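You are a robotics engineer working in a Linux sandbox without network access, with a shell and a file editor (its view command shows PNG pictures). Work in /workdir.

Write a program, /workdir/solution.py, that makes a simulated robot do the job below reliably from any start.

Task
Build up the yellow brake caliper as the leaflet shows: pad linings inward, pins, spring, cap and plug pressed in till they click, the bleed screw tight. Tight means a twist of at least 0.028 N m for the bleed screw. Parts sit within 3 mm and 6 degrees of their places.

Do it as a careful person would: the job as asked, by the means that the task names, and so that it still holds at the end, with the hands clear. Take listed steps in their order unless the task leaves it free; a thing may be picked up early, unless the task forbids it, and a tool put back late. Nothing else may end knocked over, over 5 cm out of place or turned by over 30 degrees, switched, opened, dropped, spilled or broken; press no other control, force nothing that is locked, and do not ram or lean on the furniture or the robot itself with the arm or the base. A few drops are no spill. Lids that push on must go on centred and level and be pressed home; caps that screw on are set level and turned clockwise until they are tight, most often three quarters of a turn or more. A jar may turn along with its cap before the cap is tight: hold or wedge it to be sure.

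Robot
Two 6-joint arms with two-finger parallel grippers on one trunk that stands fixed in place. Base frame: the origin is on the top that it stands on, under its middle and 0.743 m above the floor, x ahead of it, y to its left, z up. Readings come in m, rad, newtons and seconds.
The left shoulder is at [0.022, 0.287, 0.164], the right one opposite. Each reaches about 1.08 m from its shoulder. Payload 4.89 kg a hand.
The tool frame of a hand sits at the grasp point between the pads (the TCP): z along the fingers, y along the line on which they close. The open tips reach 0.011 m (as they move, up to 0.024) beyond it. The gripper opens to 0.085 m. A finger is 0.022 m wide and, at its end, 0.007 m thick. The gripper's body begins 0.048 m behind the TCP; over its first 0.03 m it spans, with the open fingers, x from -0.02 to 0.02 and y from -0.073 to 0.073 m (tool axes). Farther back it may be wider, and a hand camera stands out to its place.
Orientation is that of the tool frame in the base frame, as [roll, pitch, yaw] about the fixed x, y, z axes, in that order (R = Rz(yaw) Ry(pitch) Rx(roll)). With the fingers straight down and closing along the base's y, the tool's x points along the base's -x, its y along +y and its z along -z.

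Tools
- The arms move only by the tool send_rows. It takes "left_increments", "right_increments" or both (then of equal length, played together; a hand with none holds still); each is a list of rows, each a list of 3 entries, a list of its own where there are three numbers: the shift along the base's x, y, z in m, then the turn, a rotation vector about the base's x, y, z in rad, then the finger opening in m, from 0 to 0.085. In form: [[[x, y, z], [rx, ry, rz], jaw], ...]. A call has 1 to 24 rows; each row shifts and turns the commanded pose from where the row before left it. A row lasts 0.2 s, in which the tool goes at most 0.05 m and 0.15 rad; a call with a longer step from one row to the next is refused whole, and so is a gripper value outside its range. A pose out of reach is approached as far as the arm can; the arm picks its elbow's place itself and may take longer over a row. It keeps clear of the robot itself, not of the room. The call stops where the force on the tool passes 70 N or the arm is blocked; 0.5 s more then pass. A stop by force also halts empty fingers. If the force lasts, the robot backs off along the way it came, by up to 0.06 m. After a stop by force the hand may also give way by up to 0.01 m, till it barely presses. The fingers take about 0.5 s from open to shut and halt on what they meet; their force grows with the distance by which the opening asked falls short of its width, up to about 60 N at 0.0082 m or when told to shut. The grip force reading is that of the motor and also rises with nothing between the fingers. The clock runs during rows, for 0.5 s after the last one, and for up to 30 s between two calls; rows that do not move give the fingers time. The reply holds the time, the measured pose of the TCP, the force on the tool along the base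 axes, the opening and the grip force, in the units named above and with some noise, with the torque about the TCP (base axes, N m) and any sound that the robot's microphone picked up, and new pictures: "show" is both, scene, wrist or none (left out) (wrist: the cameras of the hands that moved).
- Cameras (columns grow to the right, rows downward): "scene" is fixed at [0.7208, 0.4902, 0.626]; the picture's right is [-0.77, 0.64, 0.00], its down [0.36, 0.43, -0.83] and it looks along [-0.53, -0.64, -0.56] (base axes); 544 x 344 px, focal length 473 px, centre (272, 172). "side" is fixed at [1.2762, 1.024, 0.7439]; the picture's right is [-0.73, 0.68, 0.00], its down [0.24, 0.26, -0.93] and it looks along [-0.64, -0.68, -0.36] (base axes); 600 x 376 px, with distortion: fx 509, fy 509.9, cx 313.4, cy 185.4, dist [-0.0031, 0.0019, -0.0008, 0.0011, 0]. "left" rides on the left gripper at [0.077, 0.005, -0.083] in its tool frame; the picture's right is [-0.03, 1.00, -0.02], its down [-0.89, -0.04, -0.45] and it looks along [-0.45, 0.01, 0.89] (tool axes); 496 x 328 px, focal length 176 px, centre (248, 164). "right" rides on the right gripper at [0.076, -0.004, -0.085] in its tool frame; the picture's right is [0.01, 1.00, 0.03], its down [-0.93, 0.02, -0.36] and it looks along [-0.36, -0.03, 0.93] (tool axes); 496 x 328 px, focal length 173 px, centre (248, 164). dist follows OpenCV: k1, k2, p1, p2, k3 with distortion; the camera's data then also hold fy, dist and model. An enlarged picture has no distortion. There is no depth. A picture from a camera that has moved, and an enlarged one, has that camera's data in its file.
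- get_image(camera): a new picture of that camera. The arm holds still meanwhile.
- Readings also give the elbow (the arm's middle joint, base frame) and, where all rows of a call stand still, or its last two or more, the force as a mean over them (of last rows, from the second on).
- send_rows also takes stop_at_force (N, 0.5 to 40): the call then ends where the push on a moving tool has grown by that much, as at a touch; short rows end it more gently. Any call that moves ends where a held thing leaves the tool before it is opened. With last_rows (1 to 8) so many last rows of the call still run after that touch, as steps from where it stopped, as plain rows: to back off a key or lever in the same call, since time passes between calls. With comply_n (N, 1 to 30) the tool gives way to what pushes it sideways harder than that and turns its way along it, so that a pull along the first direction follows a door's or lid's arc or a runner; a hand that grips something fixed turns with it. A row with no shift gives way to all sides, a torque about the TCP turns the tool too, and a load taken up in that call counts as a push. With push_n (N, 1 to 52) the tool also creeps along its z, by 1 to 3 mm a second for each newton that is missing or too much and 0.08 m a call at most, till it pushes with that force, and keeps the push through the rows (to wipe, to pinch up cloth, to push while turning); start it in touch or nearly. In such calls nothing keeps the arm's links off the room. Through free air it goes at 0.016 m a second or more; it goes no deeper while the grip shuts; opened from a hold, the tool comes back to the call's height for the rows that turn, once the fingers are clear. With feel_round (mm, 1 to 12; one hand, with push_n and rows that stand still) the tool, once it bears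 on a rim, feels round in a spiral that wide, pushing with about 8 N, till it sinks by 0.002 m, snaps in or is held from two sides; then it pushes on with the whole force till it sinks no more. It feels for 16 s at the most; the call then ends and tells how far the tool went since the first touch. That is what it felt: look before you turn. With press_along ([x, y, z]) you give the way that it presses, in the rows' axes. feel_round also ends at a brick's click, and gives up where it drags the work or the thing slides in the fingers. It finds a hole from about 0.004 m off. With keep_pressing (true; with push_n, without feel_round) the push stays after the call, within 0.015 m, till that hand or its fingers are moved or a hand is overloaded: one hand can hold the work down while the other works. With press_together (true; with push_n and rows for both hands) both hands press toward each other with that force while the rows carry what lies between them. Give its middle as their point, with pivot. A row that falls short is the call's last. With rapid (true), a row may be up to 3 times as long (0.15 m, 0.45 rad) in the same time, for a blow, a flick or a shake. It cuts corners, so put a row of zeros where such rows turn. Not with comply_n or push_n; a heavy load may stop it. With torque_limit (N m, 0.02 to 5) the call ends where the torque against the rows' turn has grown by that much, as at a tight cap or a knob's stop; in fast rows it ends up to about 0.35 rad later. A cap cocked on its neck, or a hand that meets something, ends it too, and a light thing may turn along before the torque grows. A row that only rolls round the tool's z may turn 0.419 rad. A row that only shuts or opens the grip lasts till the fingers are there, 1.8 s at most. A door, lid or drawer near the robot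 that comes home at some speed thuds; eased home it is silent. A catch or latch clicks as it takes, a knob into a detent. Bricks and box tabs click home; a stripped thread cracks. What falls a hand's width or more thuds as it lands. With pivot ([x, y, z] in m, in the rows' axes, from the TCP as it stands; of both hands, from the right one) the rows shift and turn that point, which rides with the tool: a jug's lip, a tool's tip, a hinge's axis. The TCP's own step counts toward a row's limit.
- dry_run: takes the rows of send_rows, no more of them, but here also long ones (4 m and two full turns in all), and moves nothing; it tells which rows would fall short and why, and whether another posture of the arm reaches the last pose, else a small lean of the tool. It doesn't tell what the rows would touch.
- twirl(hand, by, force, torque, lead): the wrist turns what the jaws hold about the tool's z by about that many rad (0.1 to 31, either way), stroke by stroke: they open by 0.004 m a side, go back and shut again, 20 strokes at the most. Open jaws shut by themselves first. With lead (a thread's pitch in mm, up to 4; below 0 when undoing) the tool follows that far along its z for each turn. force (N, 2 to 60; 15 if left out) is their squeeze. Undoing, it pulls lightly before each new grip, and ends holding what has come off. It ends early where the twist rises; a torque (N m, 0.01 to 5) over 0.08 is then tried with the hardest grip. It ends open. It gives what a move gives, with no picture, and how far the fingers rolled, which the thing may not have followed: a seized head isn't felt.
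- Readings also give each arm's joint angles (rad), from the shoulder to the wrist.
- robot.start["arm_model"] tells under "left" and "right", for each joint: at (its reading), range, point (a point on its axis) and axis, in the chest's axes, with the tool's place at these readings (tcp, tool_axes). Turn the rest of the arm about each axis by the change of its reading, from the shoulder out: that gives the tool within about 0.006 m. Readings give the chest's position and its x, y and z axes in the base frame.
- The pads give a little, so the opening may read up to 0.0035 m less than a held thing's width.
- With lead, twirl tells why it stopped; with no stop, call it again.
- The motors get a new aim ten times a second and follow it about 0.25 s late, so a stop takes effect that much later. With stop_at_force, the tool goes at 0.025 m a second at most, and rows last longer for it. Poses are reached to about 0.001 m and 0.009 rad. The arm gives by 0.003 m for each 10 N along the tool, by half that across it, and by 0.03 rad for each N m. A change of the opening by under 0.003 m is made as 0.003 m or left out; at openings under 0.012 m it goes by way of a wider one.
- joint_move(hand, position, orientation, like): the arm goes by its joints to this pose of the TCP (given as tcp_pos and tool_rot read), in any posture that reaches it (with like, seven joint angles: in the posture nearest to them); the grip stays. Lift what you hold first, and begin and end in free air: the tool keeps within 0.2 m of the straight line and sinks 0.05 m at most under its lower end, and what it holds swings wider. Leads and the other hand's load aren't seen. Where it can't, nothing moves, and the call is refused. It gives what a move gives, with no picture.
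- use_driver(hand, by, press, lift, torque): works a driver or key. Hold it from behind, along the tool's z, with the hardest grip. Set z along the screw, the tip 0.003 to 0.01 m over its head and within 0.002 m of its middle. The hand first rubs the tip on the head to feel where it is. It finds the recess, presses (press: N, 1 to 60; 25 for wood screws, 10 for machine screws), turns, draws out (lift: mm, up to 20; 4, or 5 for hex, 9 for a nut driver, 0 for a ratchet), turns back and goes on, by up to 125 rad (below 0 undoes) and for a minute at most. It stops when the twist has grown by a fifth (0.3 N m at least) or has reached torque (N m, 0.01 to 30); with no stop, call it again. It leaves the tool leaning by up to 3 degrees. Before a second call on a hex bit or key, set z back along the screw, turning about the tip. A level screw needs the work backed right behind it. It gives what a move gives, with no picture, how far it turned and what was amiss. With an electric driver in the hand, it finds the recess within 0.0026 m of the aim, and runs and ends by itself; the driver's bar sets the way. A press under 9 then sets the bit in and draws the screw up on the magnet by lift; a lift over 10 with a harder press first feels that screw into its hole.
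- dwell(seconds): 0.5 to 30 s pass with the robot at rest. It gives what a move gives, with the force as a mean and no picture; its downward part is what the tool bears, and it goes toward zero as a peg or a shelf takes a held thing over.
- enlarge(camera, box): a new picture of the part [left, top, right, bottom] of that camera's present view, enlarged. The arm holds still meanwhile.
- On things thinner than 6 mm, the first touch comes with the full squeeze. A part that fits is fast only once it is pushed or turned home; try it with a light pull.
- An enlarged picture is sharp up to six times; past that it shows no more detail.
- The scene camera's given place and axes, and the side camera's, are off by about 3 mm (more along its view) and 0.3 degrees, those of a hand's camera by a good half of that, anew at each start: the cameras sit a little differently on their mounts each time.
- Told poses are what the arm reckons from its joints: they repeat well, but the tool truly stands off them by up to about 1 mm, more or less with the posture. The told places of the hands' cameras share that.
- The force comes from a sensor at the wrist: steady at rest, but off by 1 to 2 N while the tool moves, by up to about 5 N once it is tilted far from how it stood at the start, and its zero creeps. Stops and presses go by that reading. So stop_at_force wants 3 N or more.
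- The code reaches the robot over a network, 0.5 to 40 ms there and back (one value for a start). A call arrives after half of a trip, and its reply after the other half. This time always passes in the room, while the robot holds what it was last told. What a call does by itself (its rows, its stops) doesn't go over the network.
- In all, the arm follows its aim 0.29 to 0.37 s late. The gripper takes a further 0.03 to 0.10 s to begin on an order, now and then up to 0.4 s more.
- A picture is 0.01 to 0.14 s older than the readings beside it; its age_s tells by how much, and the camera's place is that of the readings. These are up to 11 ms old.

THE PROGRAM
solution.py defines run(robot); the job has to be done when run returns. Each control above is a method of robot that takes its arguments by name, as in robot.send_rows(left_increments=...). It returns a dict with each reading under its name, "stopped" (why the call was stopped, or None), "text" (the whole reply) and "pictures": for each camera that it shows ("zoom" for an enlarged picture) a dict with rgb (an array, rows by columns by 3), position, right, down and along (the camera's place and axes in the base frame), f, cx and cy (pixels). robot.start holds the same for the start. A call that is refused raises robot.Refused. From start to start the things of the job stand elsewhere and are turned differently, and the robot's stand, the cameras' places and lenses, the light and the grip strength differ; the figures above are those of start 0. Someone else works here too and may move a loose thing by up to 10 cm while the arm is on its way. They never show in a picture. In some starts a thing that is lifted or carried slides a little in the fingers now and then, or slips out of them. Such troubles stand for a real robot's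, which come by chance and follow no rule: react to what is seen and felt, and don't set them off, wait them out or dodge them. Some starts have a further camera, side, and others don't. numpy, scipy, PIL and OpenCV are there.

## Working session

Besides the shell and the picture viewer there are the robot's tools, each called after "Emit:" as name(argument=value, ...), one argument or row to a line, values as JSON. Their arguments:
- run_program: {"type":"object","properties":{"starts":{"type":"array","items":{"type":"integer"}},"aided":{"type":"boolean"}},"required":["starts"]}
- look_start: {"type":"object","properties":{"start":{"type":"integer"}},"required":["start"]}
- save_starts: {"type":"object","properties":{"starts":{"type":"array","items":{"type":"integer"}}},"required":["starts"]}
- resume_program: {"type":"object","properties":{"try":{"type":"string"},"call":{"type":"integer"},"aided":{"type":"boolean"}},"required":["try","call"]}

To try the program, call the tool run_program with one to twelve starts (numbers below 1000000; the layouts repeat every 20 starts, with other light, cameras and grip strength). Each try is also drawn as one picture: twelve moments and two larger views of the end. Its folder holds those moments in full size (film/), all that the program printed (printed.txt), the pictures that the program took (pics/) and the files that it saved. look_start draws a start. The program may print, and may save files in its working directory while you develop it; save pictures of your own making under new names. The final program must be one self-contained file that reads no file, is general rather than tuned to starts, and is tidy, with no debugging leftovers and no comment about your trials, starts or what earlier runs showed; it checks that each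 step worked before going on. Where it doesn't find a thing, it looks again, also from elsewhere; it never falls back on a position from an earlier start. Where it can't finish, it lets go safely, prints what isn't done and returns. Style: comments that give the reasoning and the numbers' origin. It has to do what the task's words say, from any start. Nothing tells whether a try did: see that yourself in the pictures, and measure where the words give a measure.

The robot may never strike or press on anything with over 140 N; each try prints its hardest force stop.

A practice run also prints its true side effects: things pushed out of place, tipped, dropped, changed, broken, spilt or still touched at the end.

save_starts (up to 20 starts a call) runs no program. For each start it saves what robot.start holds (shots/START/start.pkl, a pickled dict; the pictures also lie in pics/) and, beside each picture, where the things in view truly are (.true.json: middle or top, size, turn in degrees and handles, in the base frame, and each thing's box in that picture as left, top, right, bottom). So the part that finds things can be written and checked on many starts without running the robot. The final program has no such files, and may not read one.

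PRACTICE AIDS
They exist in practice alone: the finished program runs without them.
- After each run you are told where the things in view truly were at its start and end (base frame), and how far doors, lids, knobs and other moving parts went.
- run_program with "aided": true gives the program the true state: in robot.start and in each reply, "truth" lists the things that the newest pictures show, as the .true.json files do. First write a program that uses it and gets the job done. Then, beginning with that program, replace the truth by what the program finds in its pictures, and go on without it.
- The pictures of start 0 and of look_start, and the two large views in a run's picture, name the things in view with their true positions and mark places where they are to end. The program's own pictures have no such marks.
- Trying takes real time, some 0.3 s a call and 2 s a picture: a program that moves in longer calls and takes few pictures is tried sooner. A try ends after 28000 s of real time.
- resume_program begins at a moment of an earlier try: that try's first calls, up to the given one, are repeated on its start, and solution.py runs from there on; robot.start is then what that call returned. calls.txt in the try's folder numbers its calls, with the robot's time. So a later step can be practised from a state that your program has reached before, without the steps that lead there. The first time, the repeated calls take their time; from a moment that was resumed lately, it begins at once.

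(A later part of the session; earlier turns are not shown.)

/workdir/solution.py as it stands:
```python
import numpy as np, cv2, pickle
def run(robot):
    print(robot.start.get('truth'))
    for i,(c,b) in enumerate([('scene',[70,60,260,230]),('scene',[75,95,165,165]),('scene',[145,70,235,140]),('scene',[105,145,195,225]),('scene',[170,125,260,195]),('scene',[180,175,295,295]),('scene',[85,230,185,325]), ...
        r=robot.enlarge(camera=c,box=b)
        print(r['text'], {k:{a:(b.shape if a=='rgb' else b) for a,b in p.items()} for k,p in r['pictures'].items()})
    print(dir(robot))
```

```bash
cd /workdir; ls -R runs/003_start2 | head -60; head -c 3000 runs/003_start2/printed.txt; cat runs/003_start2/calls.txt; cat > mont.py <<'EOF'
import sys,cv2,numpy as np
def mont(files,out='v/m.png',cols=3,scale=1.0,label=True):
    ims=[cv2.imread(f) if isinstance(f,str) else f for f in files]
    h=max(i.shape[0] for i in ims); w=max(i.shape[1] for i in ims)
    cells=[]
    for f,i in zip(files,ims):
        c=np.zeros((h,w,3),np.uint8); c[:i.shape[0],:i.shape[1]]=i
        if scale!=1: c=cv2.resize(c,None,fx=scale,fy=scale,interpolation=cv2.INTER_AREA if scale<1 else cv2.INTER_CUBIC)
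        if label and isinstance(f,str):
            p=f.split('/'); t=(p[1].split('_')[-1]+' ' if len(p)>2 else '')+p[-1][:-4]
            cv2.putText(c,t,(2,12),0,0.4,(0,255,0),1)
        cells.append(c)
    while len(cells)%cols: cells.append(np.zeros_like(cells[0]))
    cv2.imwrite(out,np.vstack([np.hstack(cells[r:r+cols]) for r in range(0,len(cells),cols)]))
if __name__=='__main__':
    mont(sys.argv[3:],cols=int(sys.argv[1]),scale=float(sys.argv[2]))
EOF
python3 mont.py 3 1 runs/003_start2/pics/*zoom*.png
```

```text
runs/003_start2:
calls.txt
film
film.png
pics
printed.txt
solution.py

runs/003_start2/film:
00_0s.png
01_0s.png
02_0s.png
03_0s.png
04_0s.png
05_0s.png
06_0s.png
07_0s.png
08_0s.png
09_0s.png
10_0s.png
11_0s.png

runs/003_start2/pics:
000_left.json
000_left.png
000_right.json
000_right.png
000_scene.json
000_scene.png
000_side.json
000_side.png
001_zoom.json
001_zoom.png
002_zoom.json
002_zoom.png
003_zoom.json
003_zoom.png
004_zoom.json
004_zoom.png
005_zoom.json
005_zoom.png
006_zoom.json
006_zoom.png
007_zoom.json
007_zoom.png
008_zoom.json
008_zoom.png
[{'name': 'caliper pad', 'centre': [0.452, -0.355, 0.044], 'size': [0.072, 0.014, 0.071], 'yaw': 127.0, 'tilt': 0, 'foot_top_z': [0.008, 0.08]}, {'name': 'caliper pad', 'centre': [0.399, -0.395, 0.044], 'size': [0.072, 0.014, 0.071], 'yaw': 127.0, 'tilt': 0, 'foot_top_z': [0.008, 0.08]}, {'name': 'pad pin', 'centre': [0.564, 0.041, 0.026], 'size': [0.01, 0.01, 0.091], 'yaw': 125.0, 'tilt': 90, 'foot_top_z': [0.021, 0.032]}, {'name': 'pad pin', 'centre': [0.537, 0.08, 0.026], 'size': [0.01, 0.01, 0.091], 'yaw': 125.0, 'tilt': 90, 'foot_top_z': [0.021, 0.032]}, {'name': 'pad spring', 'centre': [0.376, -0.259, 0.008], 'size': [0.096, 0.021, 0.026], 'yaw': 113.0, 'tilt': 0, 'foot_top_z': [-0.005, 0.021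]}, {'name': 'bleed screw', 'centre': [0.47, 0.092, 0.019], 'size': [0.012, 0.01, 0.03], 'yaw': 55.0, 'tilt': 0, 'foot_top_z': [0.003, 0.034]}, {'name': 'dust cap', 'centre': [0.506, 0.131, 0.021], 'size': [0.013, 0.013, 0.014], 'yaw': 46.0, 'tilt': 0, 'foot_top_z': [0.014, 0.028]}, {'name': 'inlet plug', 'centre': [0.443, 0.131, 0.016], 'size': [0.017, 0.017, 0.023], 'yaw': 153.0, 'tilt': 0, 'foot_top_z': [0.005, 0.027]}, {'name': 'small parts block', 'centre': [0.519, 0.097, 0.011], 'size': [0.2, 0.143, 0.032], 'yaw': 125.0, 'tilt': 0, 'foot_top_z': [-0.005, 0.027]}, {'name': 'leaflet', 'centre': [0.175, -0.053, 0.12], 'size': [0.395, 0.181, 0.25], 'yaw': 88.0, 'tilt': 0, 'foot_top_z': [-0.005, 0.245]}, {'name': 'pad rack', 'centre': [0.426, -0.375, 0.009], 'size': [0.105, 0.124, 0.029], 'yaw': 127.0, 'tilt': 0, 'foot_top_z': [-0.005, 0.024]}]
2.02 times; it has an f, cx and cy of its own {'zoom': {'position': array([ 0.9985, -0.6949,  0.6357]), 'right': array([0.7825, 0.6226, 0.    ]), 'down': array([ 0.3252, -0.4087, -0.8528]), 'along': array([-0.531 ,  0.6673, -0.5223]), 'f': 956.3, 'cx': 488.5, 'cy': 226.6, 'age_s': 0.109, 'rgb': (344, 544, 3)}}
4.91 times; it has an f, cx and cy of its own {'zoom': {'position': array([ 0.9985, -0.6949,  0.6357]), 'right': array([0.7825, 0.6226, 0.    ]), 'down': array([ 0.3252, -0.4087, -0.8528]), 'along': array([-0.531 ,  0.6673, -0.5223]), 'f': 2322.3, 'cx': 1019.0, 'cy': 378.4, 'age_s': 0.129, 'rgb': (344, 544, 3)}}
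4.91 times; it has an f, cx and cy of its own {'zoom': {'position': array([ 0.9985, -0.6949,  0.6357]), 'right': array([0.7825, 0.6226, 0.    ]), 'down': array([ 0.3252, -0.4087, -0.8528]), 'along': array([-0.531 ,  0.6673, -0.5223]), 'f': 2322.3, 'cx': 675.0, 'cy': 501.3, 'age_s': 0.116, 'rgb': (344, 544, 3)}}
4.30 times; it has an f, cx and cy of its own {'zoom': {'position': array([ 0.9985, -0.6949,  0.6357]), 'right': array([0.7825, 0.6226, 0.    ]), 'down': array([ 0.3252, -0.4087, -0.8528]), 'along': array([-0.531 ,  0.6673, -0.5223]), 'f': 2032.0, 'cx': 796.6, 'cy': 116.1, 'age_s': 0.126, 'rgb': (344, 544, 3)}}
4.91 times; it has an f, cx and cy of its own {'zoom': {'position': array([ 0.9985, -0.6949,  0.6357]), 'right': array([0.7825, 0.6226, 0.    ]), 'down': array([ 0.3252, -0.4087, -0.81 0.1 s enlarge
2 0.1 s enlarge
3 0.1 s enlarge
4 0.1 s enlarge
5 0.1 s enlarge
6 0.1 s enlarge
7 0.2 s enlarge
8 0.2 s enlarge
```

View /workdir/v/m.png

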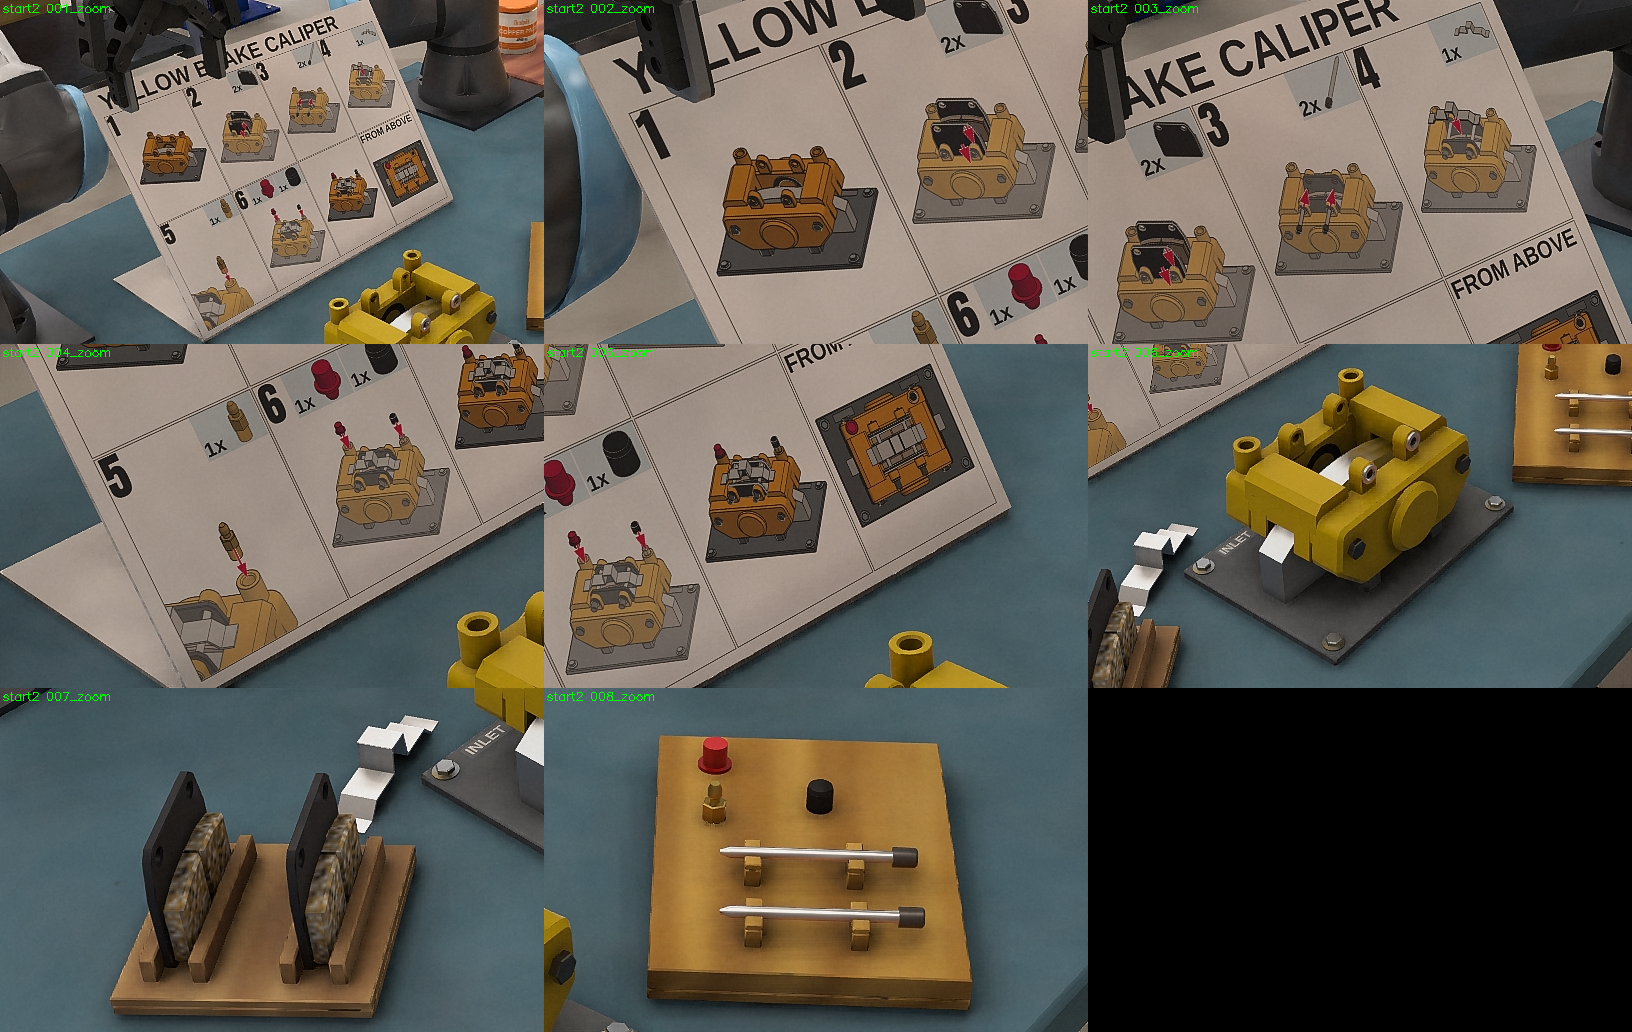

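Emit:
save_starts(
  starts=[20,21,22,23,24,25,26,27,28,29,30,31,32,33,34,35,36,37,38,39],
)

```text
shots/20: start.pkl, pics/000_scene.true.json, pics/000_right.true.json, pics/000_left.true.json, pics/000_side.true.json
shots/21: start.pkl, pics/000_scene.true.json, pics/000_right.true.json, pics/000_left.true.json, pics/000_side.true.json
shots/22: start.pkl, pics/000_scene.true.json, pics/000_right.true.json, pics/000_left.true.json, pics/000_side.true.json
shots/23: start.pkl, pics/000_scene.true.json, pics/000_right.true.json, pics/000_left.true.json, pics/000_side.true.json
shots/24: start.pkl, pics/000_scene.true.json, pics/000_right.true.json, pics/000_left.true.json, pics/000_side.true.json
shots/25: start.pkl, pics/000_scene.true.json, pics/000_right.true.json, pics/000_left.true.json, pics/000_side.true.json
shots/26: start.pkl, pics/000_scene.true.json, pics/000_right.true.json, pics/000_left.true.json, pics/000_side.true.json
shots/27: start.pkl, pics/000_scene.true.json, pics/000_right.true.json, pics/000_left.true.json, pics/000_side.true.json
shots/28: start.pkl, pics/000_scene.true.json, pics/000_right.true.json, pics/000_left.true.json, pics/000_side.true.json
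shots/29: start.pkl, pics/000_scene.true.json, pics/000_right.true.json, pics/000_left.true.json, pics/000_side.true.json
shots/30: start.pkl, pics/000_scene.true.json, pics/000_right.true.json, pics/000_left.true.json, pics/000_side.true.json
shots/31: start.pkl, pics/000_scene.true.json, pics/000_right.true.json, pics/000_left.true.json, pics/000_side.true.json
shots/32: start.pkl, pics/000_scene.true.json, pics/000_right.true.json, pics/000_left.true.json, pics/000_side.true.json
shots/33: start.pkl, pics/000_scene.true.json, pics/000_right.true.json, pics/000_left.true.json, pics/000_side.true.json
shots/34: start.pkl, pics/000_scene.true.json, pics/000_right.true.json, pics/000_left.true.json, pics/000_side.true.json
shots/35: start.pkl, pics/000_scene.true.json, pics/000_right.true.json, pics/000_left.true.json, pics/000_side.true.json
shots/36: start.pkl, pics/000_scene.true.json, pics/000_right.true.json, pics/000_left.true.json, pics/000_side.true.json
shots/37: start.pkl, pics/000_scene.true.json, pics/000_right.true.json, pics/000_left.true.json, pics/000_side.true.json
shots/38: start.pkl, pics/000_scene.true.json, pics/000_right.true.json, pics/000_left.true.json, pics/000_side.true.json
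shots/39: start.pkl, pics/000_scene.true.json, pics/000_right.true.json, pics/000_left.true.json, pics/000_side.true.json
```

```bash
cd /workdir; python3 -c "
import json,pickle
for s in [2,22,3,23,19,39]:
    t=json.load(open(f'shots/{s}/pics/000_scene.true.json'))['things']
    d=pickle.load(open(f'shots/{s}/start.pkl','rb'))
    print(s, list(d['pictures']), d['left_tcp_pos'], d['right_tcp_pos'], d['pictures']['scene']['position'], d['pictures']['scene']['f'],d['pictures']['left']['f'],d['pictures']['right']['f'])
    for x in t: print('   ',x['name'],x['centre'],x['size'],x['yaw'],x['tilt'],x['foot_top_z'])
for s in range(20,40):
    d=pickle.load(open(f'shots/{s}/start.pkl','rb'))
    t=json.load(open(f'shots/{s}/pics/000_scene.true.json'))['things']
    print(s,list(d['pictures']),[(x['yaw'],x['tilt']) for x in t[:5]],t[4]['size'])
"; python3 mont.py 3 1 shots/{22,23,24,26,27,30,33,39,20}/pics/000_scene.png
```

```text
2 ['scene', 'right', 'left', 'side'] [0.5538, 0.0897, 0.3294] [0.2926, -0.2554, 0.3065] [ 0.9985 -0.6949  0.6357] 472.6 150.3 168.0
    caliper pad [0.452, -0.355, 0.044] [0.072, 0.014, 0.071] 127.0 0 [0.008, 0.08]
    caliper pad [0.399, -0.395, 0.044] [0.072, 0.014, 0.071] 127.0 0 [0.008, 0.08]
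    pad pin [0.564, 0.041, 0.026] [0.01, 0.01, 0.091] 125.0 90 [0.021, 0.032]
    pad pin [0.537, 0.08, 0.026] [0.01, 0.01, 0.091] 125.0 90 [0.021, 0.032]
    pad spring [0.376, -0.259, 0.008] [0.096, 0.021, 0.026] 113.0 0 [-0.005, 0.021]
    bleed screw [0.47, 0.092, 0.019] [0.012, 0.01, 0.03] 55.0 0 [0.003, 0.034]
    dust cap [0.506, 0.131, 0.021] [0.013, 0.013, 0.014] 46.0 0 [0.014, 0.028]
    inlet plug [0.443, 0.131, 0.016] [0.017, 0.017, 0.023] 153.0 0 [0.005, 0.027]
    small parts block [0.519, 0.097, 0.011] [0.2, 0.143, 0.032] 125.0 0 [-0.005, 0.027]
    leaflet [0.175, -0.053, 0.12] [0.395, 0.181, 0.25] 88.0 0 [-0.005, 0.245]
    pad rack [0.426, -0.375, 0.009] [0.105, 0.124, 0.029] 127.0 0 [-0.005, 0.024]
22 ['scene', 'right', 'left', 'side'] [0.5562, 0.0725, 0.323] [0.2965, -0.2517, 0.3322] [ 0.8131 -0.5544  0.8791] 472.6 168.4 161.2
    caliper pad [0.452, -0.355, 0.044] [0.072, 0.014, 0.071] 127.0 0 [0.008, 0.08]
    caliper pad [0.399, -0.395, 0.044] [0.072, 0.014, 0.071] 127.0 0 [0.008, 0.08]
    pad pin [0.564, 0.041, 0.026] [0.01, 0.01, 0.091] 125.0 90 [0.021, 0.032]
    pad pin [0.537, 0.08, 0.026] [0.01, 0.01, 0.091] 125.0 90 [0.021, 0.032]
    pad spring [0.376, -0.259, 0.008] [0.096, 0.021, 0.026] 113.0 0 [-0.005, 0.021]
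    bleed screw [0.47, 0.092, 0.019] [0.012, 0.01, 0.03] 55.0 0 [0.003, 0.034]
    dust cap [0.506, 0.131, 0.021] [0.013, 0.013, 0.014] 46.0 0 [0.014, 0.028]
    inlet plug [0.443, 0.131, 0.016] [0.017, 0.017, 0.023] 153.0 0 [0.005, 0.027]
    small parts block [0.519, 0.097, 0.011] [0.2, 0.143, 0.032] 125.0 0 [-0.005, 0.027]
    leaflet [0.175, -0.053, 0.12] [0.395, 0.181, 0.25] 88.0 0 [-0.005, 0.245]
    pad rack [0.426, -0.375, 0.009] [0.105, 0.124, 0.029] 127.0 0 [-0.005, 0.024]
3 ['scene', 'right', 'left', 'side'] [0.3387, 0.1905, 0.3327] [0.6533, -0.2818, 0.2718] [ 0.7138 -0.3564  0.9543] 465.6 151.4 147.4
    caliper pad [0.066, 0.225, 0.047] [0.074, 0.015, 0.073] -52.0 0 [0.011, 0.083]
    caliper pad [0.12, 0.266, 0.047] [0.074, 0.015, 0.073] -52.0 0 [0.011, 0.083]
    pad pin [0.129, -0.152, 0.029] [0.01, 0.01, 0.093] -78.0 90 [0.023, 0.035]
    pad pin [0.139, -0.2, 0.029] [0.01, 0.01, 0.093] -78.0 90 [0.023, 0.035]
    pad spring [0.265, 0.158, 0.01] [0.098, 0.021, 0.027] -86.0 0 [-0.003, 0.024]
    bleed screw [0.198, -0.237, 0.021] [0.012, 0.011, 0.031] -24.0 0 [0.006, 0.037]
    dust cap [0.107, -0.25, 0.024] [0.013, 0.013, 0.015] -46.0 0 [0.016, 0.031]
    inlet plug [0.208, -0.285, 0.018] [0.018, 0.018, 0.023] -5.0 0 [0.007, 0.03]
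    leaflet [0.494, 0.128, 0.13] [0.421, 0.193, 0.266] -103.0 0 [-0.003, 0.263]
    pad rack [0.093, 0.245, 0.012] [0.107, 0.126, 0.029] -52.0 0 [-0.003, 0.026]
23 ['scene', 'right', 'left', 'side'] [0.3479, 0.1726, 0.3345] [0.6533, -0.2822, 0.2714] [0.9859 0.2336 0.7529] 472.6 170.0 171.6
    caliper pad [0.066, 0.225, 0.047] [0.074, 0.015, 0.073] -52.0 0 [0.011, 0.083]
    caliper pad [0.12, 0.266, 0.047] [0.074, 0.015, 0.073] -52.0 0 [0.011, 0.083]
    pad pin [0.129, -0.152, 0.029] [0.01, 0.01, 0.093] -78.0 90 [0.023, 0.035]
    pad pin [0.139, -0.2, 0.029] [0.01, 0.01, 0.093] -78.0 90 [0.023, 0.035]
    pad spring [0.265, 0.158, 0.01] [0.098, 0.021, 0.027] -86.0 0 [-0.003, 0.024]
    bleed screw [0.198, -0.237, 0.021] [0.012, 0.011, 0.031] -24.0 0 [0.006, 0.037]
    dust cap [0.107, -0.25, 0.024] [0.013, 0.013, 0.015] -46.0 0 [0.016, 0.031]
    inlet plug [0.208, -0.285, 0.018] [0.018, 0.018, 0.023] -5.0 0 [0.007, 0.03]
    leaflet [0.494, 0.128, 0.13] [0.421, 0.193, 0.266] -103.0 0 [-0.003, 0.263]
    pad rack [0.093, 0.245, 0.012] [0.107, 0.126, 0.029] -52.0 0 [-0.003, 0.026]
19 ['scene', 'right', 'left', 'side'] [0.486, 0.2809, 0.3386] [0.523, -0.2023, 0.3018] [-0.0937 -0.0117  0.8483] 274.8 152.2 151.9
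    caliper pad [0.123, 0.279, 0.046] [0.072, 0.014, 0.071] 81.0 0 [0.011, 0.081]
    caliper pad [0.189, 0.269, 0.046] [0.072, 0.014, 0.071] 81.0 0 [0.011, 0.081]
    pad pin [0.115, -0.146, 0.028] [0.009, 0.009, 0.091] -126.0 90 [0.023, 0.034]
    pad pin [0.088, -0.185, 0.028] [0.009, 0.009, 0.091] -126.0 90 [0.023, 0.034]
    pad spring [0.263, 0.106, 0.01] [0.095, 0.021, 0.026] -94.0 0 [-0.003, 0.023]
    bleed screw [0.099, -0.251, 0.021] [0.012, 0.01, 0.03] -116.0 0 [0.006, 0.036]
    dust cap [0.031, -0.193, 0.023] [0.013, 0.013, 0.014] 76.0 0 [0.016, 0.03]
    inlet plug [0.072, -0.29, 0.018] [0.017, 0.017, 0.023] 130.0 0 [0.007, 0.03]
    leaflet [0.423, -0.178, 0.131] [0.423, 0.194, 0.267] -110.0 0 [-0.003, 0.264]
    brake cleaner can [0.643, 0.477, 0.111] [0.062, 0.062, 0.228] -88.0 0 [-0.003, 0.225]
39 ['scene', 'right', 'left', 'side'] [0.4738, 0.3018, 0.2994] [0.5372, -0.161, 0.3665] [ 0.7178 -0.5215  0.7252] 472.6 148.9 164.3
    caliper pad [0.123, 0.279, 0.046] [0.072, 0.014, 0.071] 81.0 0 [0.011, 0.081]
    caliper pad [0.189, 0.269, 0.046] [0.072, 0.014, 0.071] 81.0 0 [0.011, 0.081]
    pad pin [0.115, -0.146, 0.028] [0.009, 0.009, 0.091] -126.0 90 [0.023, 0.034]
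    pad pin [0.088, -0.185, 0.028] [0.009, 0.009, 0.091] -126.0 90 [0.023, 0.034]
    pad spring [0.263, 0.106, 0.01] [0.095, 0.021, 0.026] -94.0 0 [-0.003, 0.023]
    bleed screw [0.099, -0.251, 0.021] [0.012, 0.01, 0.03] -116.0 0 [0.006, 0.036]
    dust cap [0.031, -0.193, 0.023] [0.013, 0.013, 0.014] 76.0 0 [0.016, 0.03]
    inlet plug [0.072, -0.29, 0.018] [0.017, 0.017, 0.023] 130.0 0 [0.007, 0.03]
    brake cleaner can [0.643, 0.477, 0.111] [0.062, 0.062, 0.228] -88.0 0 [-0.003, 0.225]
    leaflet [0.423, -0.178, 0.131] [0.423, 0.194, 0.267] -110.0 0 [-0.003, 0.264]
    pad rack [0.155, 0.276, 0.012] [0.104, 0.123, 0.028] -99.0 0 [-0.003, 0.026]
20 ['scene', 'right', 'left', 'side'] [(-86.0, 0), (-86.0, 0), (101.0, 90), (101.0, 90), (99.0, 0)] [0.093, 0.02, 0.026]
21 ['scene', 'right', 'left', 'side'] [(100.0, 0), (100.0, 0), (91.0, 90), (91.0, 90), (87.0, 0)] [0.099, 0.022, 0.027]
22 ['scene', 'right', 'left', 'side'] [(127.0, 0), (127.0, 0), (125.0, 90), (125.0, 90), (113.0, 0)] [0.096, 0.021, 0.026]
23 ['scene', 'right', 'left', 'side'] [(-52.0, 0), (-52.0, 0), (-78.0, 90), (-78.0, 90), (-86.0, 0)] [0.098, 0.021, 0.027]
24 ['scene', 'right', 'left', 'side'] [(-98.0, 0), (-98.0, 0), (97.0, 90), (97.0, 90), (91.0, 0)] [0.096, 0.021, 0.026]
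25 ['scene', 'right', 'left', 'side'] [(80.0, 0), (80.0, 0), (91.0, 90), (91.0, 90), (85.0, 0)] [0.098, 0.021, 0.027]
26 ['scene', 'right', 'left', 'side'] [(90.0, 0), (90.0, 0), (-83.0, 90), (-83.0, 90), (-93.0, 0)] [0.1, 0.022, 0.027]
27 ['scene', 'right', 'left', 'side'] [(116.0, 0), (116.0, 0), (126.0, 90), (126.0, 90), (114.0, 0)] [0.098, 0.021, 0.027]
28 ['scene', 'right', 'left', 'side'] [(139.0, 0), (139.0, 0), (74.0, 90), (74.0, 90), (84.0, 0)] [0.1, 0.022, 0.027]
29 ['scene', 'right', 'left', 'side'] [(-109.0, 0), (-110.0, 0), (73.0, 90), (73.0, 90), (77.0, 0)] [0.097, 0.021, 0.027]
30 ['scene', 'right', 'left', 'side'] [(44.0, 0), (44.0, 0), (101.0, 90), (101.0, 90), (113.0, 0)] [0.094, 0.021, 0.026]
31 ['scene', 'right', 'left', 'side'] [(70.0, 0), (70.0, 0), (95.0, 90), (95.0, 90), (58.0, 0)] [0.095, 0.021, 0.026]
32 ['scene', 'right', 'left', 'side'] [(82.0, 0), (82.0, 0), (117.0, 90), (117.0, 90), (81.0, 0)] [0.097, 0.021, 0.026]
33 ['scene', 'right', 'left', 'side'] [(77.0, 0), (77.0, 0), (-126.0, 90), (-126.0, 90), (-103.0, 0)] [0.096, 0.021, 0.026]
34 ['scene', 'right', 'left', 'side'] [(66.0, 0), (66.0, 0), (60.0, 90), (60.0, 90), (101.0, 0)] [0.096, 0.021, 0.026]
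35 ['scene', 'right', 'left', 'side'] [(78.0, 0), (78.0, 0), (60.0, 90), (60.0, 90), (74.0, 0)] [0.098, 0.021, 0.027]
36 ['scene', 'right', 'left', 'side'] [(76.0, 0), (76.0, 0), (62.0, 90), (62.0, 90), (102.0, 0)] [0.099, 0.022, 0.027]
37 ['scene', 'right', 'left', 'side'] [(113.0, 0), (113.0, 0), (121.0, 90), (121.0, 90), (126.0, 0)] [0.094, 0.021, 0.026]
38 ['scene', 'right', 'left', 'side'] [(-81.0, 0), (-81.0, 0), (75.0, 90), (75.0, 90), (94.0, 0)] [0.094, 0.021, 0.026]
39 ['scene', 'right', 'left', 'side'] [(81.0, 0), (81.0, 0), (-126.0, 90), (-126.0, 90), (-94.0, 0)] [0.095, 0.021, 0.026]
```

View /workdir/v/m.png

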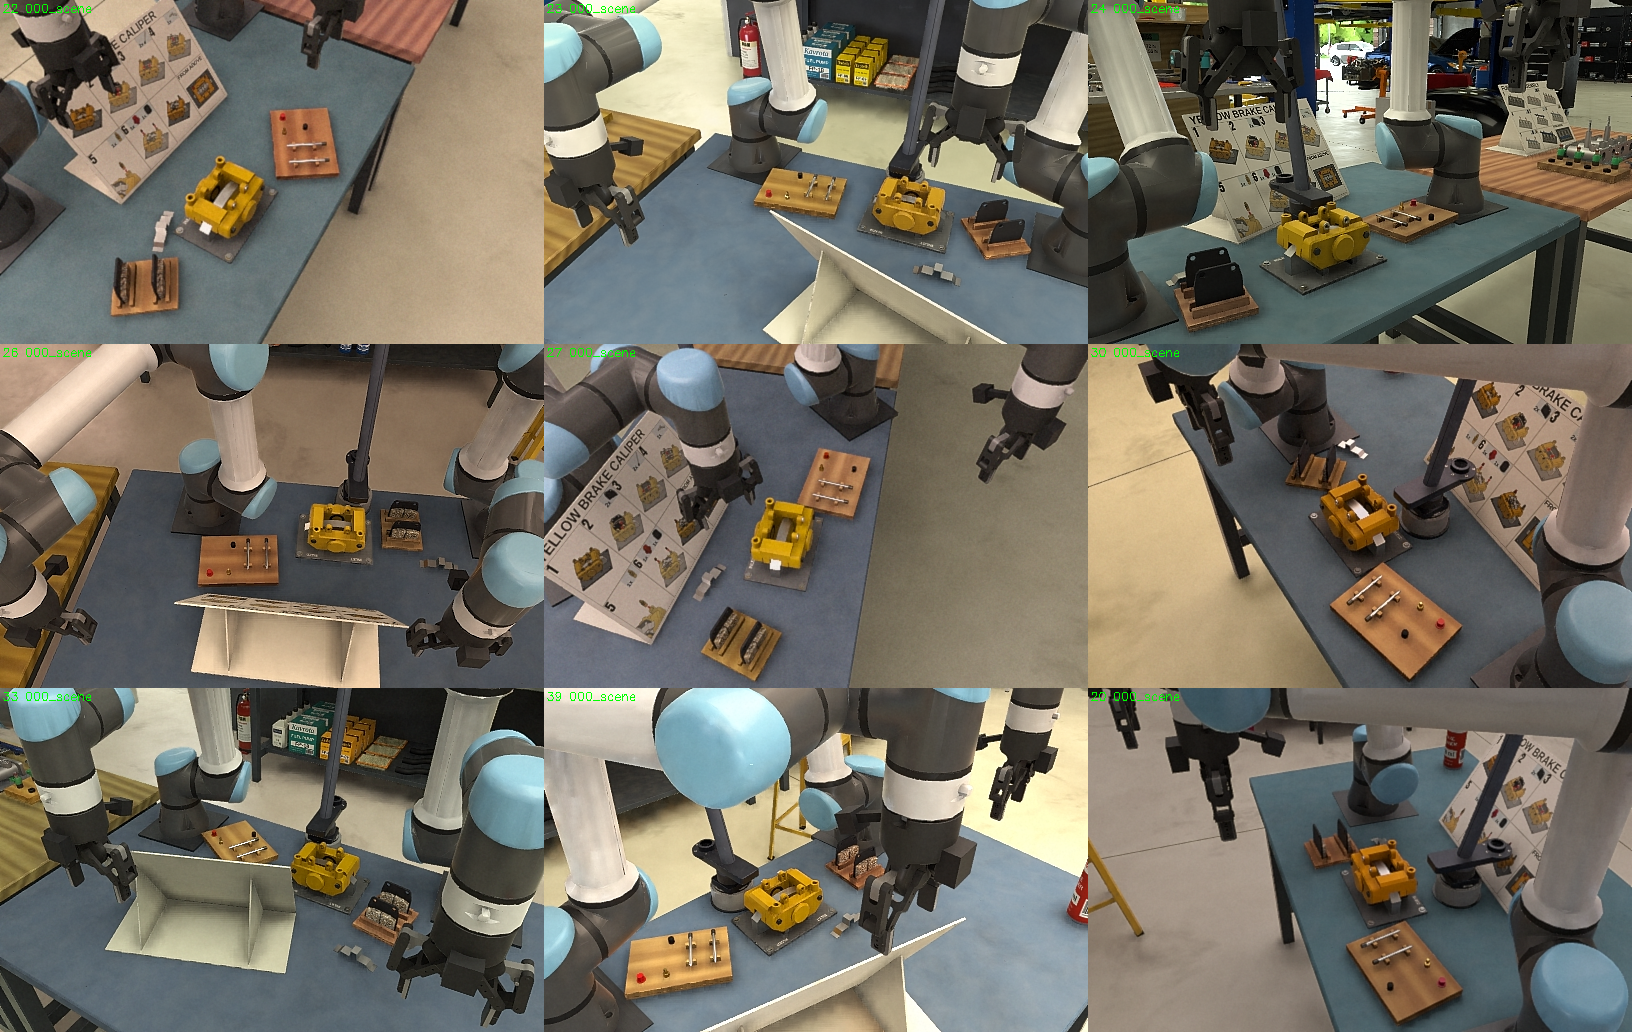

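```bash
cd /workdir; mkdir -p dev; cat > dev/base.py <<'EOF'
import numpy as np, cv2, pickle, math, time
from scipy.spatial.transform import Rotation as Rot
np.set_printoptions(precision=4, suppress=True, linewidth=200)
A=np.array
def Rz(a): return Rot.from_rotvec([0,0,a]).as_matrix()
def down(yaw, tilt=0.0):
    # tool x points along yaw; tilt>0 leans the fingers toward tool +x
    c,s=math.cos(yaw),math.sin(yaw)
    R=np.array([[c,s,0],[s,-c,0],[0,0,-1.]])
    return R@Rot.from_rotvec([0,tilt,0]).as_matrix()
class Bot:
    def __init__(s,robot):
        s.r=robot; s.last=robot.start; s.jaw={h:min(0.085,robot.start[h+'_finger_gap']) for h in('left','right')}; s.log=[]
    def upd(s,r):
        if 'left_tcp_pos' in r: s.last=r
        return r
    def pos(s,h): return A(s.last[h+'_tcp_pos'])
    def rot(s,h): return Rot.from_euler('xyz',s.last[h+'_tool_rot']).as_matrix()
    def rows(s,h,rows,**k):
        rows=[[list(map(float,a)),list(map(float,b)),float(j)] for a,b,j in rows]
        s.jaw[h]=rows[-1][2]
        return s.upd(s.r.send_rows(**{h+'_increments':rows},**k))
    def move(s,h,p,R=None,jaw=None,step=0.04,fine=False,**k):
        jaw=s.jaw[h] if jaw is None else jaw
        R=s.rot(h) if R is None else R
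        d=A(p)-s.pos(h); w=Rot.from_matrix(R@s.rot(h).T).as_rotvec()
        n=max(1,int(np.ceil(max(np.linalg.norm(d)/step,np.linalg.norm(w)/0.14))))
        rows=[(d/n,w/n,jaw)]*n
        for i in range(0,n,24):
            r=s.rows(h,rows[i:i+24],**k)
            if r['stopped']: print('STOP',r['stopped']); return r
        if fine: return s.move(h,p,R,jaw)
        return r
    def grip(s,h,j,n=1): return s.rows(h,[((0,0,0),(0,0,0),j)]*n)
    def st(s,h,tag=''):
        l=s.last
        print(tag,'t',l['clock'],'p',s.pos(h),'rot',l[h+'_tool_rot'],'F',l[h+'_contact_force'],'T',l[h+'_torque'],'gap',l[h+'_finger_gap'],'gf',l[h+'_gripper_force'],'stop',l['stopped'],{k:v for k,v in l.items() if not k.startswith(('left','right','chest')) and k not in('clock','text','stopped','pictures','truth','arm_model')})
    def cam(s,h):
        if not hasattr(s,'mount'): s.mount={}
        if h not in s.mount:
            p=s.r.get_image(camera=h)['pictures'][h]
            R=s.rot(h); C=np.stack([p['right'],p['down'],p['along']],1)
            s.mount[h]=(R.T@(p['position']-s.pos(h)),R.T@C,p['f'])
        t,C,f=s.mount[h]; R=s.rot(h)
        return s.pos(h)+R@t,R@C,f
    def pic(s,h,tag=''):
        r=s.r.get_image(camera=h); p=r['pictures'][h]; s.keep(h,p,tag,r); return p
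    def keep(s,h,p,tag,r):
        q=dict(p); q['tag']=tag; q['cam']=h; q['read']={k:v for k,v in s.last.items() if k not in('pictures','text','truth')}; q['truth']=r.get('truth')
        s.log.append(q)
    def zoom(s,h,pt,z,tag=''):
        if h in('left','right'): c,C,f=s.cam(h); W,H,cx,cy=496,328,248,164
        else:
            p=s.r.start['pictures'].get(h) if h in s.r.start.get('pictures',{}) else s.r.get_image(camera=h)['pictures'][h]
            c=p['position']; C=np.stack([p['right'],p['down'],p['along']],1); f=p['f']; H,W=p['rgb'].shape[:2]; cx,cy=p['cx'],p['cy']
        q=C.T@(A(pt)-c); u=cx+f*q[0]/q[2]; v=cy+f*q[1]/q[2]
        w,hh=W/z/2,H/z/2
        u=np.clip(u,w,W-w); v=np.clip(v,hh,H-hh)
        r=s.r.enlarge(camera=h,box=[float(u-w),float(v-hh),float(u+w),float(v+hh)]); p=r['pictures']['zoom']; s.keep(h,p,tag,r); return p
    def save(s): pickle.dump(s.log,open('log.pkl','wb'))
EOF
cat > dev/ut.py <<'EOF'
import numpy as np, cv2, pickle, json, glob, sys
sys.path.insert(0,'/workdir')
from mont import mont
np.set_printoptions(precision=4, suppress=True, linewidth=200)
def load(f):
    p=json.load(open(f[:-4]+'.json')); p={k:(np.array(v) if isinstance(v,list) else v) for k,v in p.items()}
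    p['rgb']=cv2.imread(f)[...,::-1].copy(); return p
def ray(p,u,v):
    d=p['along']+p['right']*(u-p['cx'])/p['f']+p['down']*(v-p['cy'])/p['f']; return d/np.linalg.norm(d)
def hit(p,u,v,z):
    d=ray(p,u,v); return p['position']+d*(z-p['position'][2])/d[2]
def lastrun(n=1): return sorted(glob.glob('/workdir/runs/*'),key=lambda d:int(d.split('/')[-1].split('_')[0]))[-n]
def show(pics,cols=3,scale=1.0,out='/workdir/v/m.png'):
    ims=[]
    for i,p in enumerate(pics):
        im=(p['rgb'] if isinstance(p,dict) else p)[...,::-1].copy()
        if isinstance(p,dict): cv2.putText(im,f"{p.get('i',i)} {p.get('tag','')}",(2,12),0,0.45,(0,255,0),1)
        ims.append(im)
    mont(ims,out=out,cols=cols,scale=scale)
def log(d=None):
    L=pickle.load(open((d or lastrun())+'/log.pkl','rb'))
    for i,p in enumerate(L): p['i']=i
    return L
EOF
cd dev; python3 -c "
from ut import *
p=load('../runs/003_start2/pics/006_zoom.png')
for uv in [(115,223),(244,298),(407,160)]: print(hit(p,*uv,0.002))
for z in (0.07,0.08,0.09):
  print([hit(p,*uv,z) for uv in [(157,100),(262,31),(280,133),(324,96)]])
"
```

```text
[ 0.4074 -0.2398  0.002 ]
[ 0.5283 -0.2373  0.002 ]
[ 0.5249 -0.0566  0.002 ]
[array([ 0.3966, -0.1813,  0.07  ]), array([ 0.3944, -0.0692,  0.07  ]), array([ 0.4901, -0.1557,  0.07  ]), array([ 0.4859, -0.1042,  0.07  ])]
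[array([ 0.4072, -0.1904,  0.08  ]), array([ 0.4051, -0.0802,  0.08  ]), array([ 0.4991, -0.1652,  0.08  ]), array([ 0.4949, -0.1146,  0.08  ])]
[array([ 0.4179, -0.1995,  0.09  ]), array([ 0.4157, -0.0913,  0.09  ]), array([ 0.5081, -0.1748,  0.09  ]), array([ 0.504, -0.125,  0.09 ])]
```

```bash
cd /workdir; cat > dev/e1.py <<'EOF'
def look(b,h,pt,yaw,dist,elev,zs,tag,tilt=None):
    # camera at azimuth yaw from pt, at that elevation
    t,C,f=b.mount[h]
    if tilt is None: tilt=min(0,-(math.radians(90-elev)-math.radians(23)))
    R=down(yaw,tilt); e=math.radians(elev)
    c=A(pt)+dist*A([math.cos(yaw)*math.cos(e),math.sin(yaw)*math.cos(e),math.sin(e)])
    p=c-R@t
    b.move(h,p,R); b.grip(h,b.jaw[h]); b.st(h,tag); print(p, b.last[h+'_joint angles'])
    for z in zs:
        if isinstance(z,tuple): b.zoom(h,z[0],z[1],tag)
        else: b.zoom(h,pt,z,tag)
def run(robot):
    b=Bot(robot); b.cam('left'); b.cam('right')
    b.move('left',[0.5,0.35,0.35])
    b.move('right',[0.46,-0.25,0.33])
    c=A([0.466,-0.148,0.05])
    for yaw in (180,225,270,315,360):
        look(b,'right',c,math.radians(yaw),0.24,60,[3],f'cal{yaw}')
    look(b,'right',c,math.radians(360),0.25,25,[3.3],'front')
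    look(b,'right',c,math.radians(360),0.22,90,[2.7,(c+[0,0.03,0.03],5),(c+[0,-0.03,0.03],5)],'top')
    look(b,'right',c,math.radians(270),0.25,60,[3],'cal270')
    look(b,'right',c,math.radians(270),0.25,35,[3.3],'side')
    look(b,'right',c,math.radians(270),0.25,90,[2.3],'top270')
    look(b,'right',c,math.radians(180),0.22,90,[2.7,(c+[0,0.03,0.03],5),(c+[0,-0.03,0.03],5)],'top')
    for yaw in (135,90,45):
        look(b,'right',c,math.radians(yaw),0.24,60,[3],f'cal{yaw}')
    b.pic('right')
    b.move('right',[0.46,-0.25,0.25],down(math.pi))
    k=A([0.426,-0.375,0.04])
    for yaw,el in ((127,90),(127,55),(217,60),(307,60),(307,30),(307,60),(397,50)):
        look(b,'right',k,math.radians(yaw),0.22,el,[3],f'rack{yaw}')
    b.move('right',[0.40,-0.3,0.2],down(math.radians(270)))
    k=A([0.376,-0.259,0.008])
    for yaw,el in ((293,90),(203,90),(203,60),(293,60),(383,50)):
        look(b,'right',k,math.radians(yaw),0.23,el,[5],f'spring{yaw}')
    b.move('right',[0.45,-0.35,0.3],down(math.radians(270)))
    k=A([0.519,0.097,0.02])
    for yaw,el in ((215,90),(125,90),(125,40),(35,40),(35,90)):
        look(b,'left',k,math.radians(yaw),0.2,el,[2.5,(A([0.55,0.06,0.026]),5),(A([0.475,0.118,0.026]),6)],f'block{yaw}')
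    b.pic('left')
    b.grip('left',0.0)
    b.st('left')
    b.pic('left'); b.zoom('left',b.pos('left'),3); b.zoom('scene',b.pos('left')+[0,0,0.08],3)
    print(b.last['text'])
    b.save()
EOF
cat dev/base.py dev/e1.py > solution.py
```

```text
(no output)
```

Emit:
run_program(
  starts=[2],
  aided=true,
)

```text
start 2: the program ran to its end; ended at 103 s after 120 calls; force stops 0; side effects: none; picture: runs/005_start2/film.png
truly, at the start (base frame, m): caliper pad middle [0.452, -0.355, 0.044], turned 127.0 degrees; caliper pad middle [0.399, -0.395, 0.044], turned 127.0 degrees; pad pin middle [0.564, 0.041, 0.026], turned 125.0 degrees; pad pin middle [0.537, 0.08, 0.026], turned 125.0 degrees; pad spring middle [0.376, -0.259, 0.008], turned 113.0 degrees; bleed screw middle [0.47, 0.092, 0.019], turned 55.0 degrees; dust cap middle [0.506, 0.131, 0.021], turned 46.0 degrees; inlet plug middle [0.443, 0.131, 0.016], turned 153.0 degrees; small parts block middle [0.519, 0.097, 0.011], turned 125.0 degrees; leaflet middle [0.175, -0.053, 0.12], turned 88.0 degrees; pad rack middle [0.426, -0.375, 0.009], turned 127.0 degrees
truly, at the end (base frame, m): caliper pad middle [0.452, -0.355, 0.044], turned 127.0 degrees; caliper pad middle [0.399, -0.395, 0.044], turned 127.0 degrees; pad pin middle [0.564, 0.041, 0.026], turned 125.0 degrees; pad pin middle [0.537, 0.08, 0.026], turned 125.0 degrees; pad spring middle [0.376, -0.259, 0.008], turned 113.0 degrees; bleed screw middle [0.47, 0.092, 0.019], turned 55.0 degrees; dust cap middle [0.506, 0.131, 0.021], turned 46.0 degrees; inlet plug middle [0.443, 0.131, 0.016], turned 153.0 degrees; small parts block middle [0.519, 0.097, 0.011], turned 125.0 degrees; leaflet middle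 [0.219, -0.05, 0.12], turned 98.0 degrees; pad rack middle [0.426, -0.375, 0.009], turned 127.0 degrees
501, 2.168, 1.522, -0.393]
spring293 t 80.2 p [ 0.389  -0.2854  0.1354] rot [3.14, 0.122, -1.171] F [-0.3, -0.7, 0.2] T [0.09, -0.05, 0.0] gap 0.0853 gf 0.1 stop None {}
[ 0.3895 -0.2861  0.1359] [-0.08, -0.262, 0.0, 2.347, 2.028, 1.463, -2.054]
spring383 t 83.6 p [ 0.4146 -0.2481  0.13  ] rot [3.11, 0.26, 0.018] F [-1.5, -0.9, 0.6] T [0.09, -0.22, 0.0] gap 0.0853 gf 0.0 stop None {}
[ 0.4231 -0.237   0.1287] [0.11, 0.0, 0.0, 2.105, 1.843, 1.58, -3.054]
block215 t 89.6 p [0.5828 0.1452 0.1339] rot [-3.14, -0.004, -2.532] F [-0.1, 0.8, 0.2] T [-0.12, -0.02, 0.01] gap 0.0853 gf 0.0 stop None {}
[0.5828 0.1451 0.1334] [0.253, 0.319, 0.0, 1.763, 2.08, 1.567, 0.862]
block125 t 93.4 p [0.5678 0.0337 0.1338] rot [3.14, 0.007, 2.187] F [-0.1, 0.4, -0.3] T [-0.06, 0.01, 0.01] gap 0.0853 gf 0.1 stop None {}
[0.5671 0.0332 0.1334] [0.438, 0.417, 0.0, 1.623, 2.047, 1.569, -0.515]
block125 t 95.8 p [0.4965 0.1339 0.1076] rot [-3.138, 0.469, 2.183] F [0.1, 0.8, 0.3] T [-0.09, -0.06, -0.03] gap 0.0853 gf 0.1 stop None {}
[0.4967 0.1337 0.1076] [0.161, 0.115, 0.0, 2.311, 2.763, 1.239, -0.742]
block35 t 99.6 p [0.555  0.1194 0.1077] rot [3.138, 0.466, 0.609] F [-0.2, 0.5, 0.6] T [-0.07, -0.12, 0.06] gap 0.0853 gf 0.0 stop None {}
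[0.5557 0.1193 0.1076] [0.173, 0.436, 0.0, 1.644, 1.74, 1.246, -2.416]
block35 t 101.9 p [0.4558 0.0493 0.1336] rot [3.14, 0.007, 0.611] F [0.6, 0.3, -0.8] T [-0.04, 0.12, 0.01] gap 0.0853 gf 0.1 stop None {}
[0.4552 0.0489 0.1334] [0.499, 0.215, 0.0, 1.902, 2.115, 1.564, -2.032]
 t 103.3 p [0.455  0.0487 0.1335] rot [3.14, 0.007, 0.611] F [0.2, 0.2, -0.3] T [-0.01, 0.05, 0.0] gap 0.0 gf 58.3 stop None {}
clock: 103.3
left_tcp_pos: [0.455, 0.0487, 0.1335]
left_tool_rot: [3.14, 0.007, 0.611]
left_contact_force: [0.2, 0.2, -0.3]
left_mean force: [0.34, 0.42, -0.52]
left_torque: [-0.01, 0.05, 0.0]
left_finger_gap: 0.0
left_gripper_force: 58.3
left_joint angles: [0.501, 0.215, 0.0, 1.902, 2.115, 1.562, -2.03]
left_elbow: [0.1359, 0.37, 0.5791]
right_tcp_pos: [0.4496, -0.3497, 0.3003]
right_tool_rot: [-3.138, 0.0, -1.564]
right_contact_force: [-0.1, -0.6, -0.1]
right_mean force: [-0.18, -0.5, -0.17]
right_torque: [0.1, -0.02, 0.01]
right_finger_gap: 0.0853
right_gripper_force: 0.0
right_joint angles: [-0.168, -0.284, 0.0, 1.932, 1.651, 1.569, -1.745]
right_elbow: [-0.0561, -0.3932, 0.5721]
left joints allow a turn about the tool's z of: [0.873, -5.061]
chest position: [-0.0, -0.0, 0.1641]
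chest axes: [[1.0, 0.0, 0.0], [0.0, 1.0, 0.0], [0.0, 0.0, 1.0]]
```

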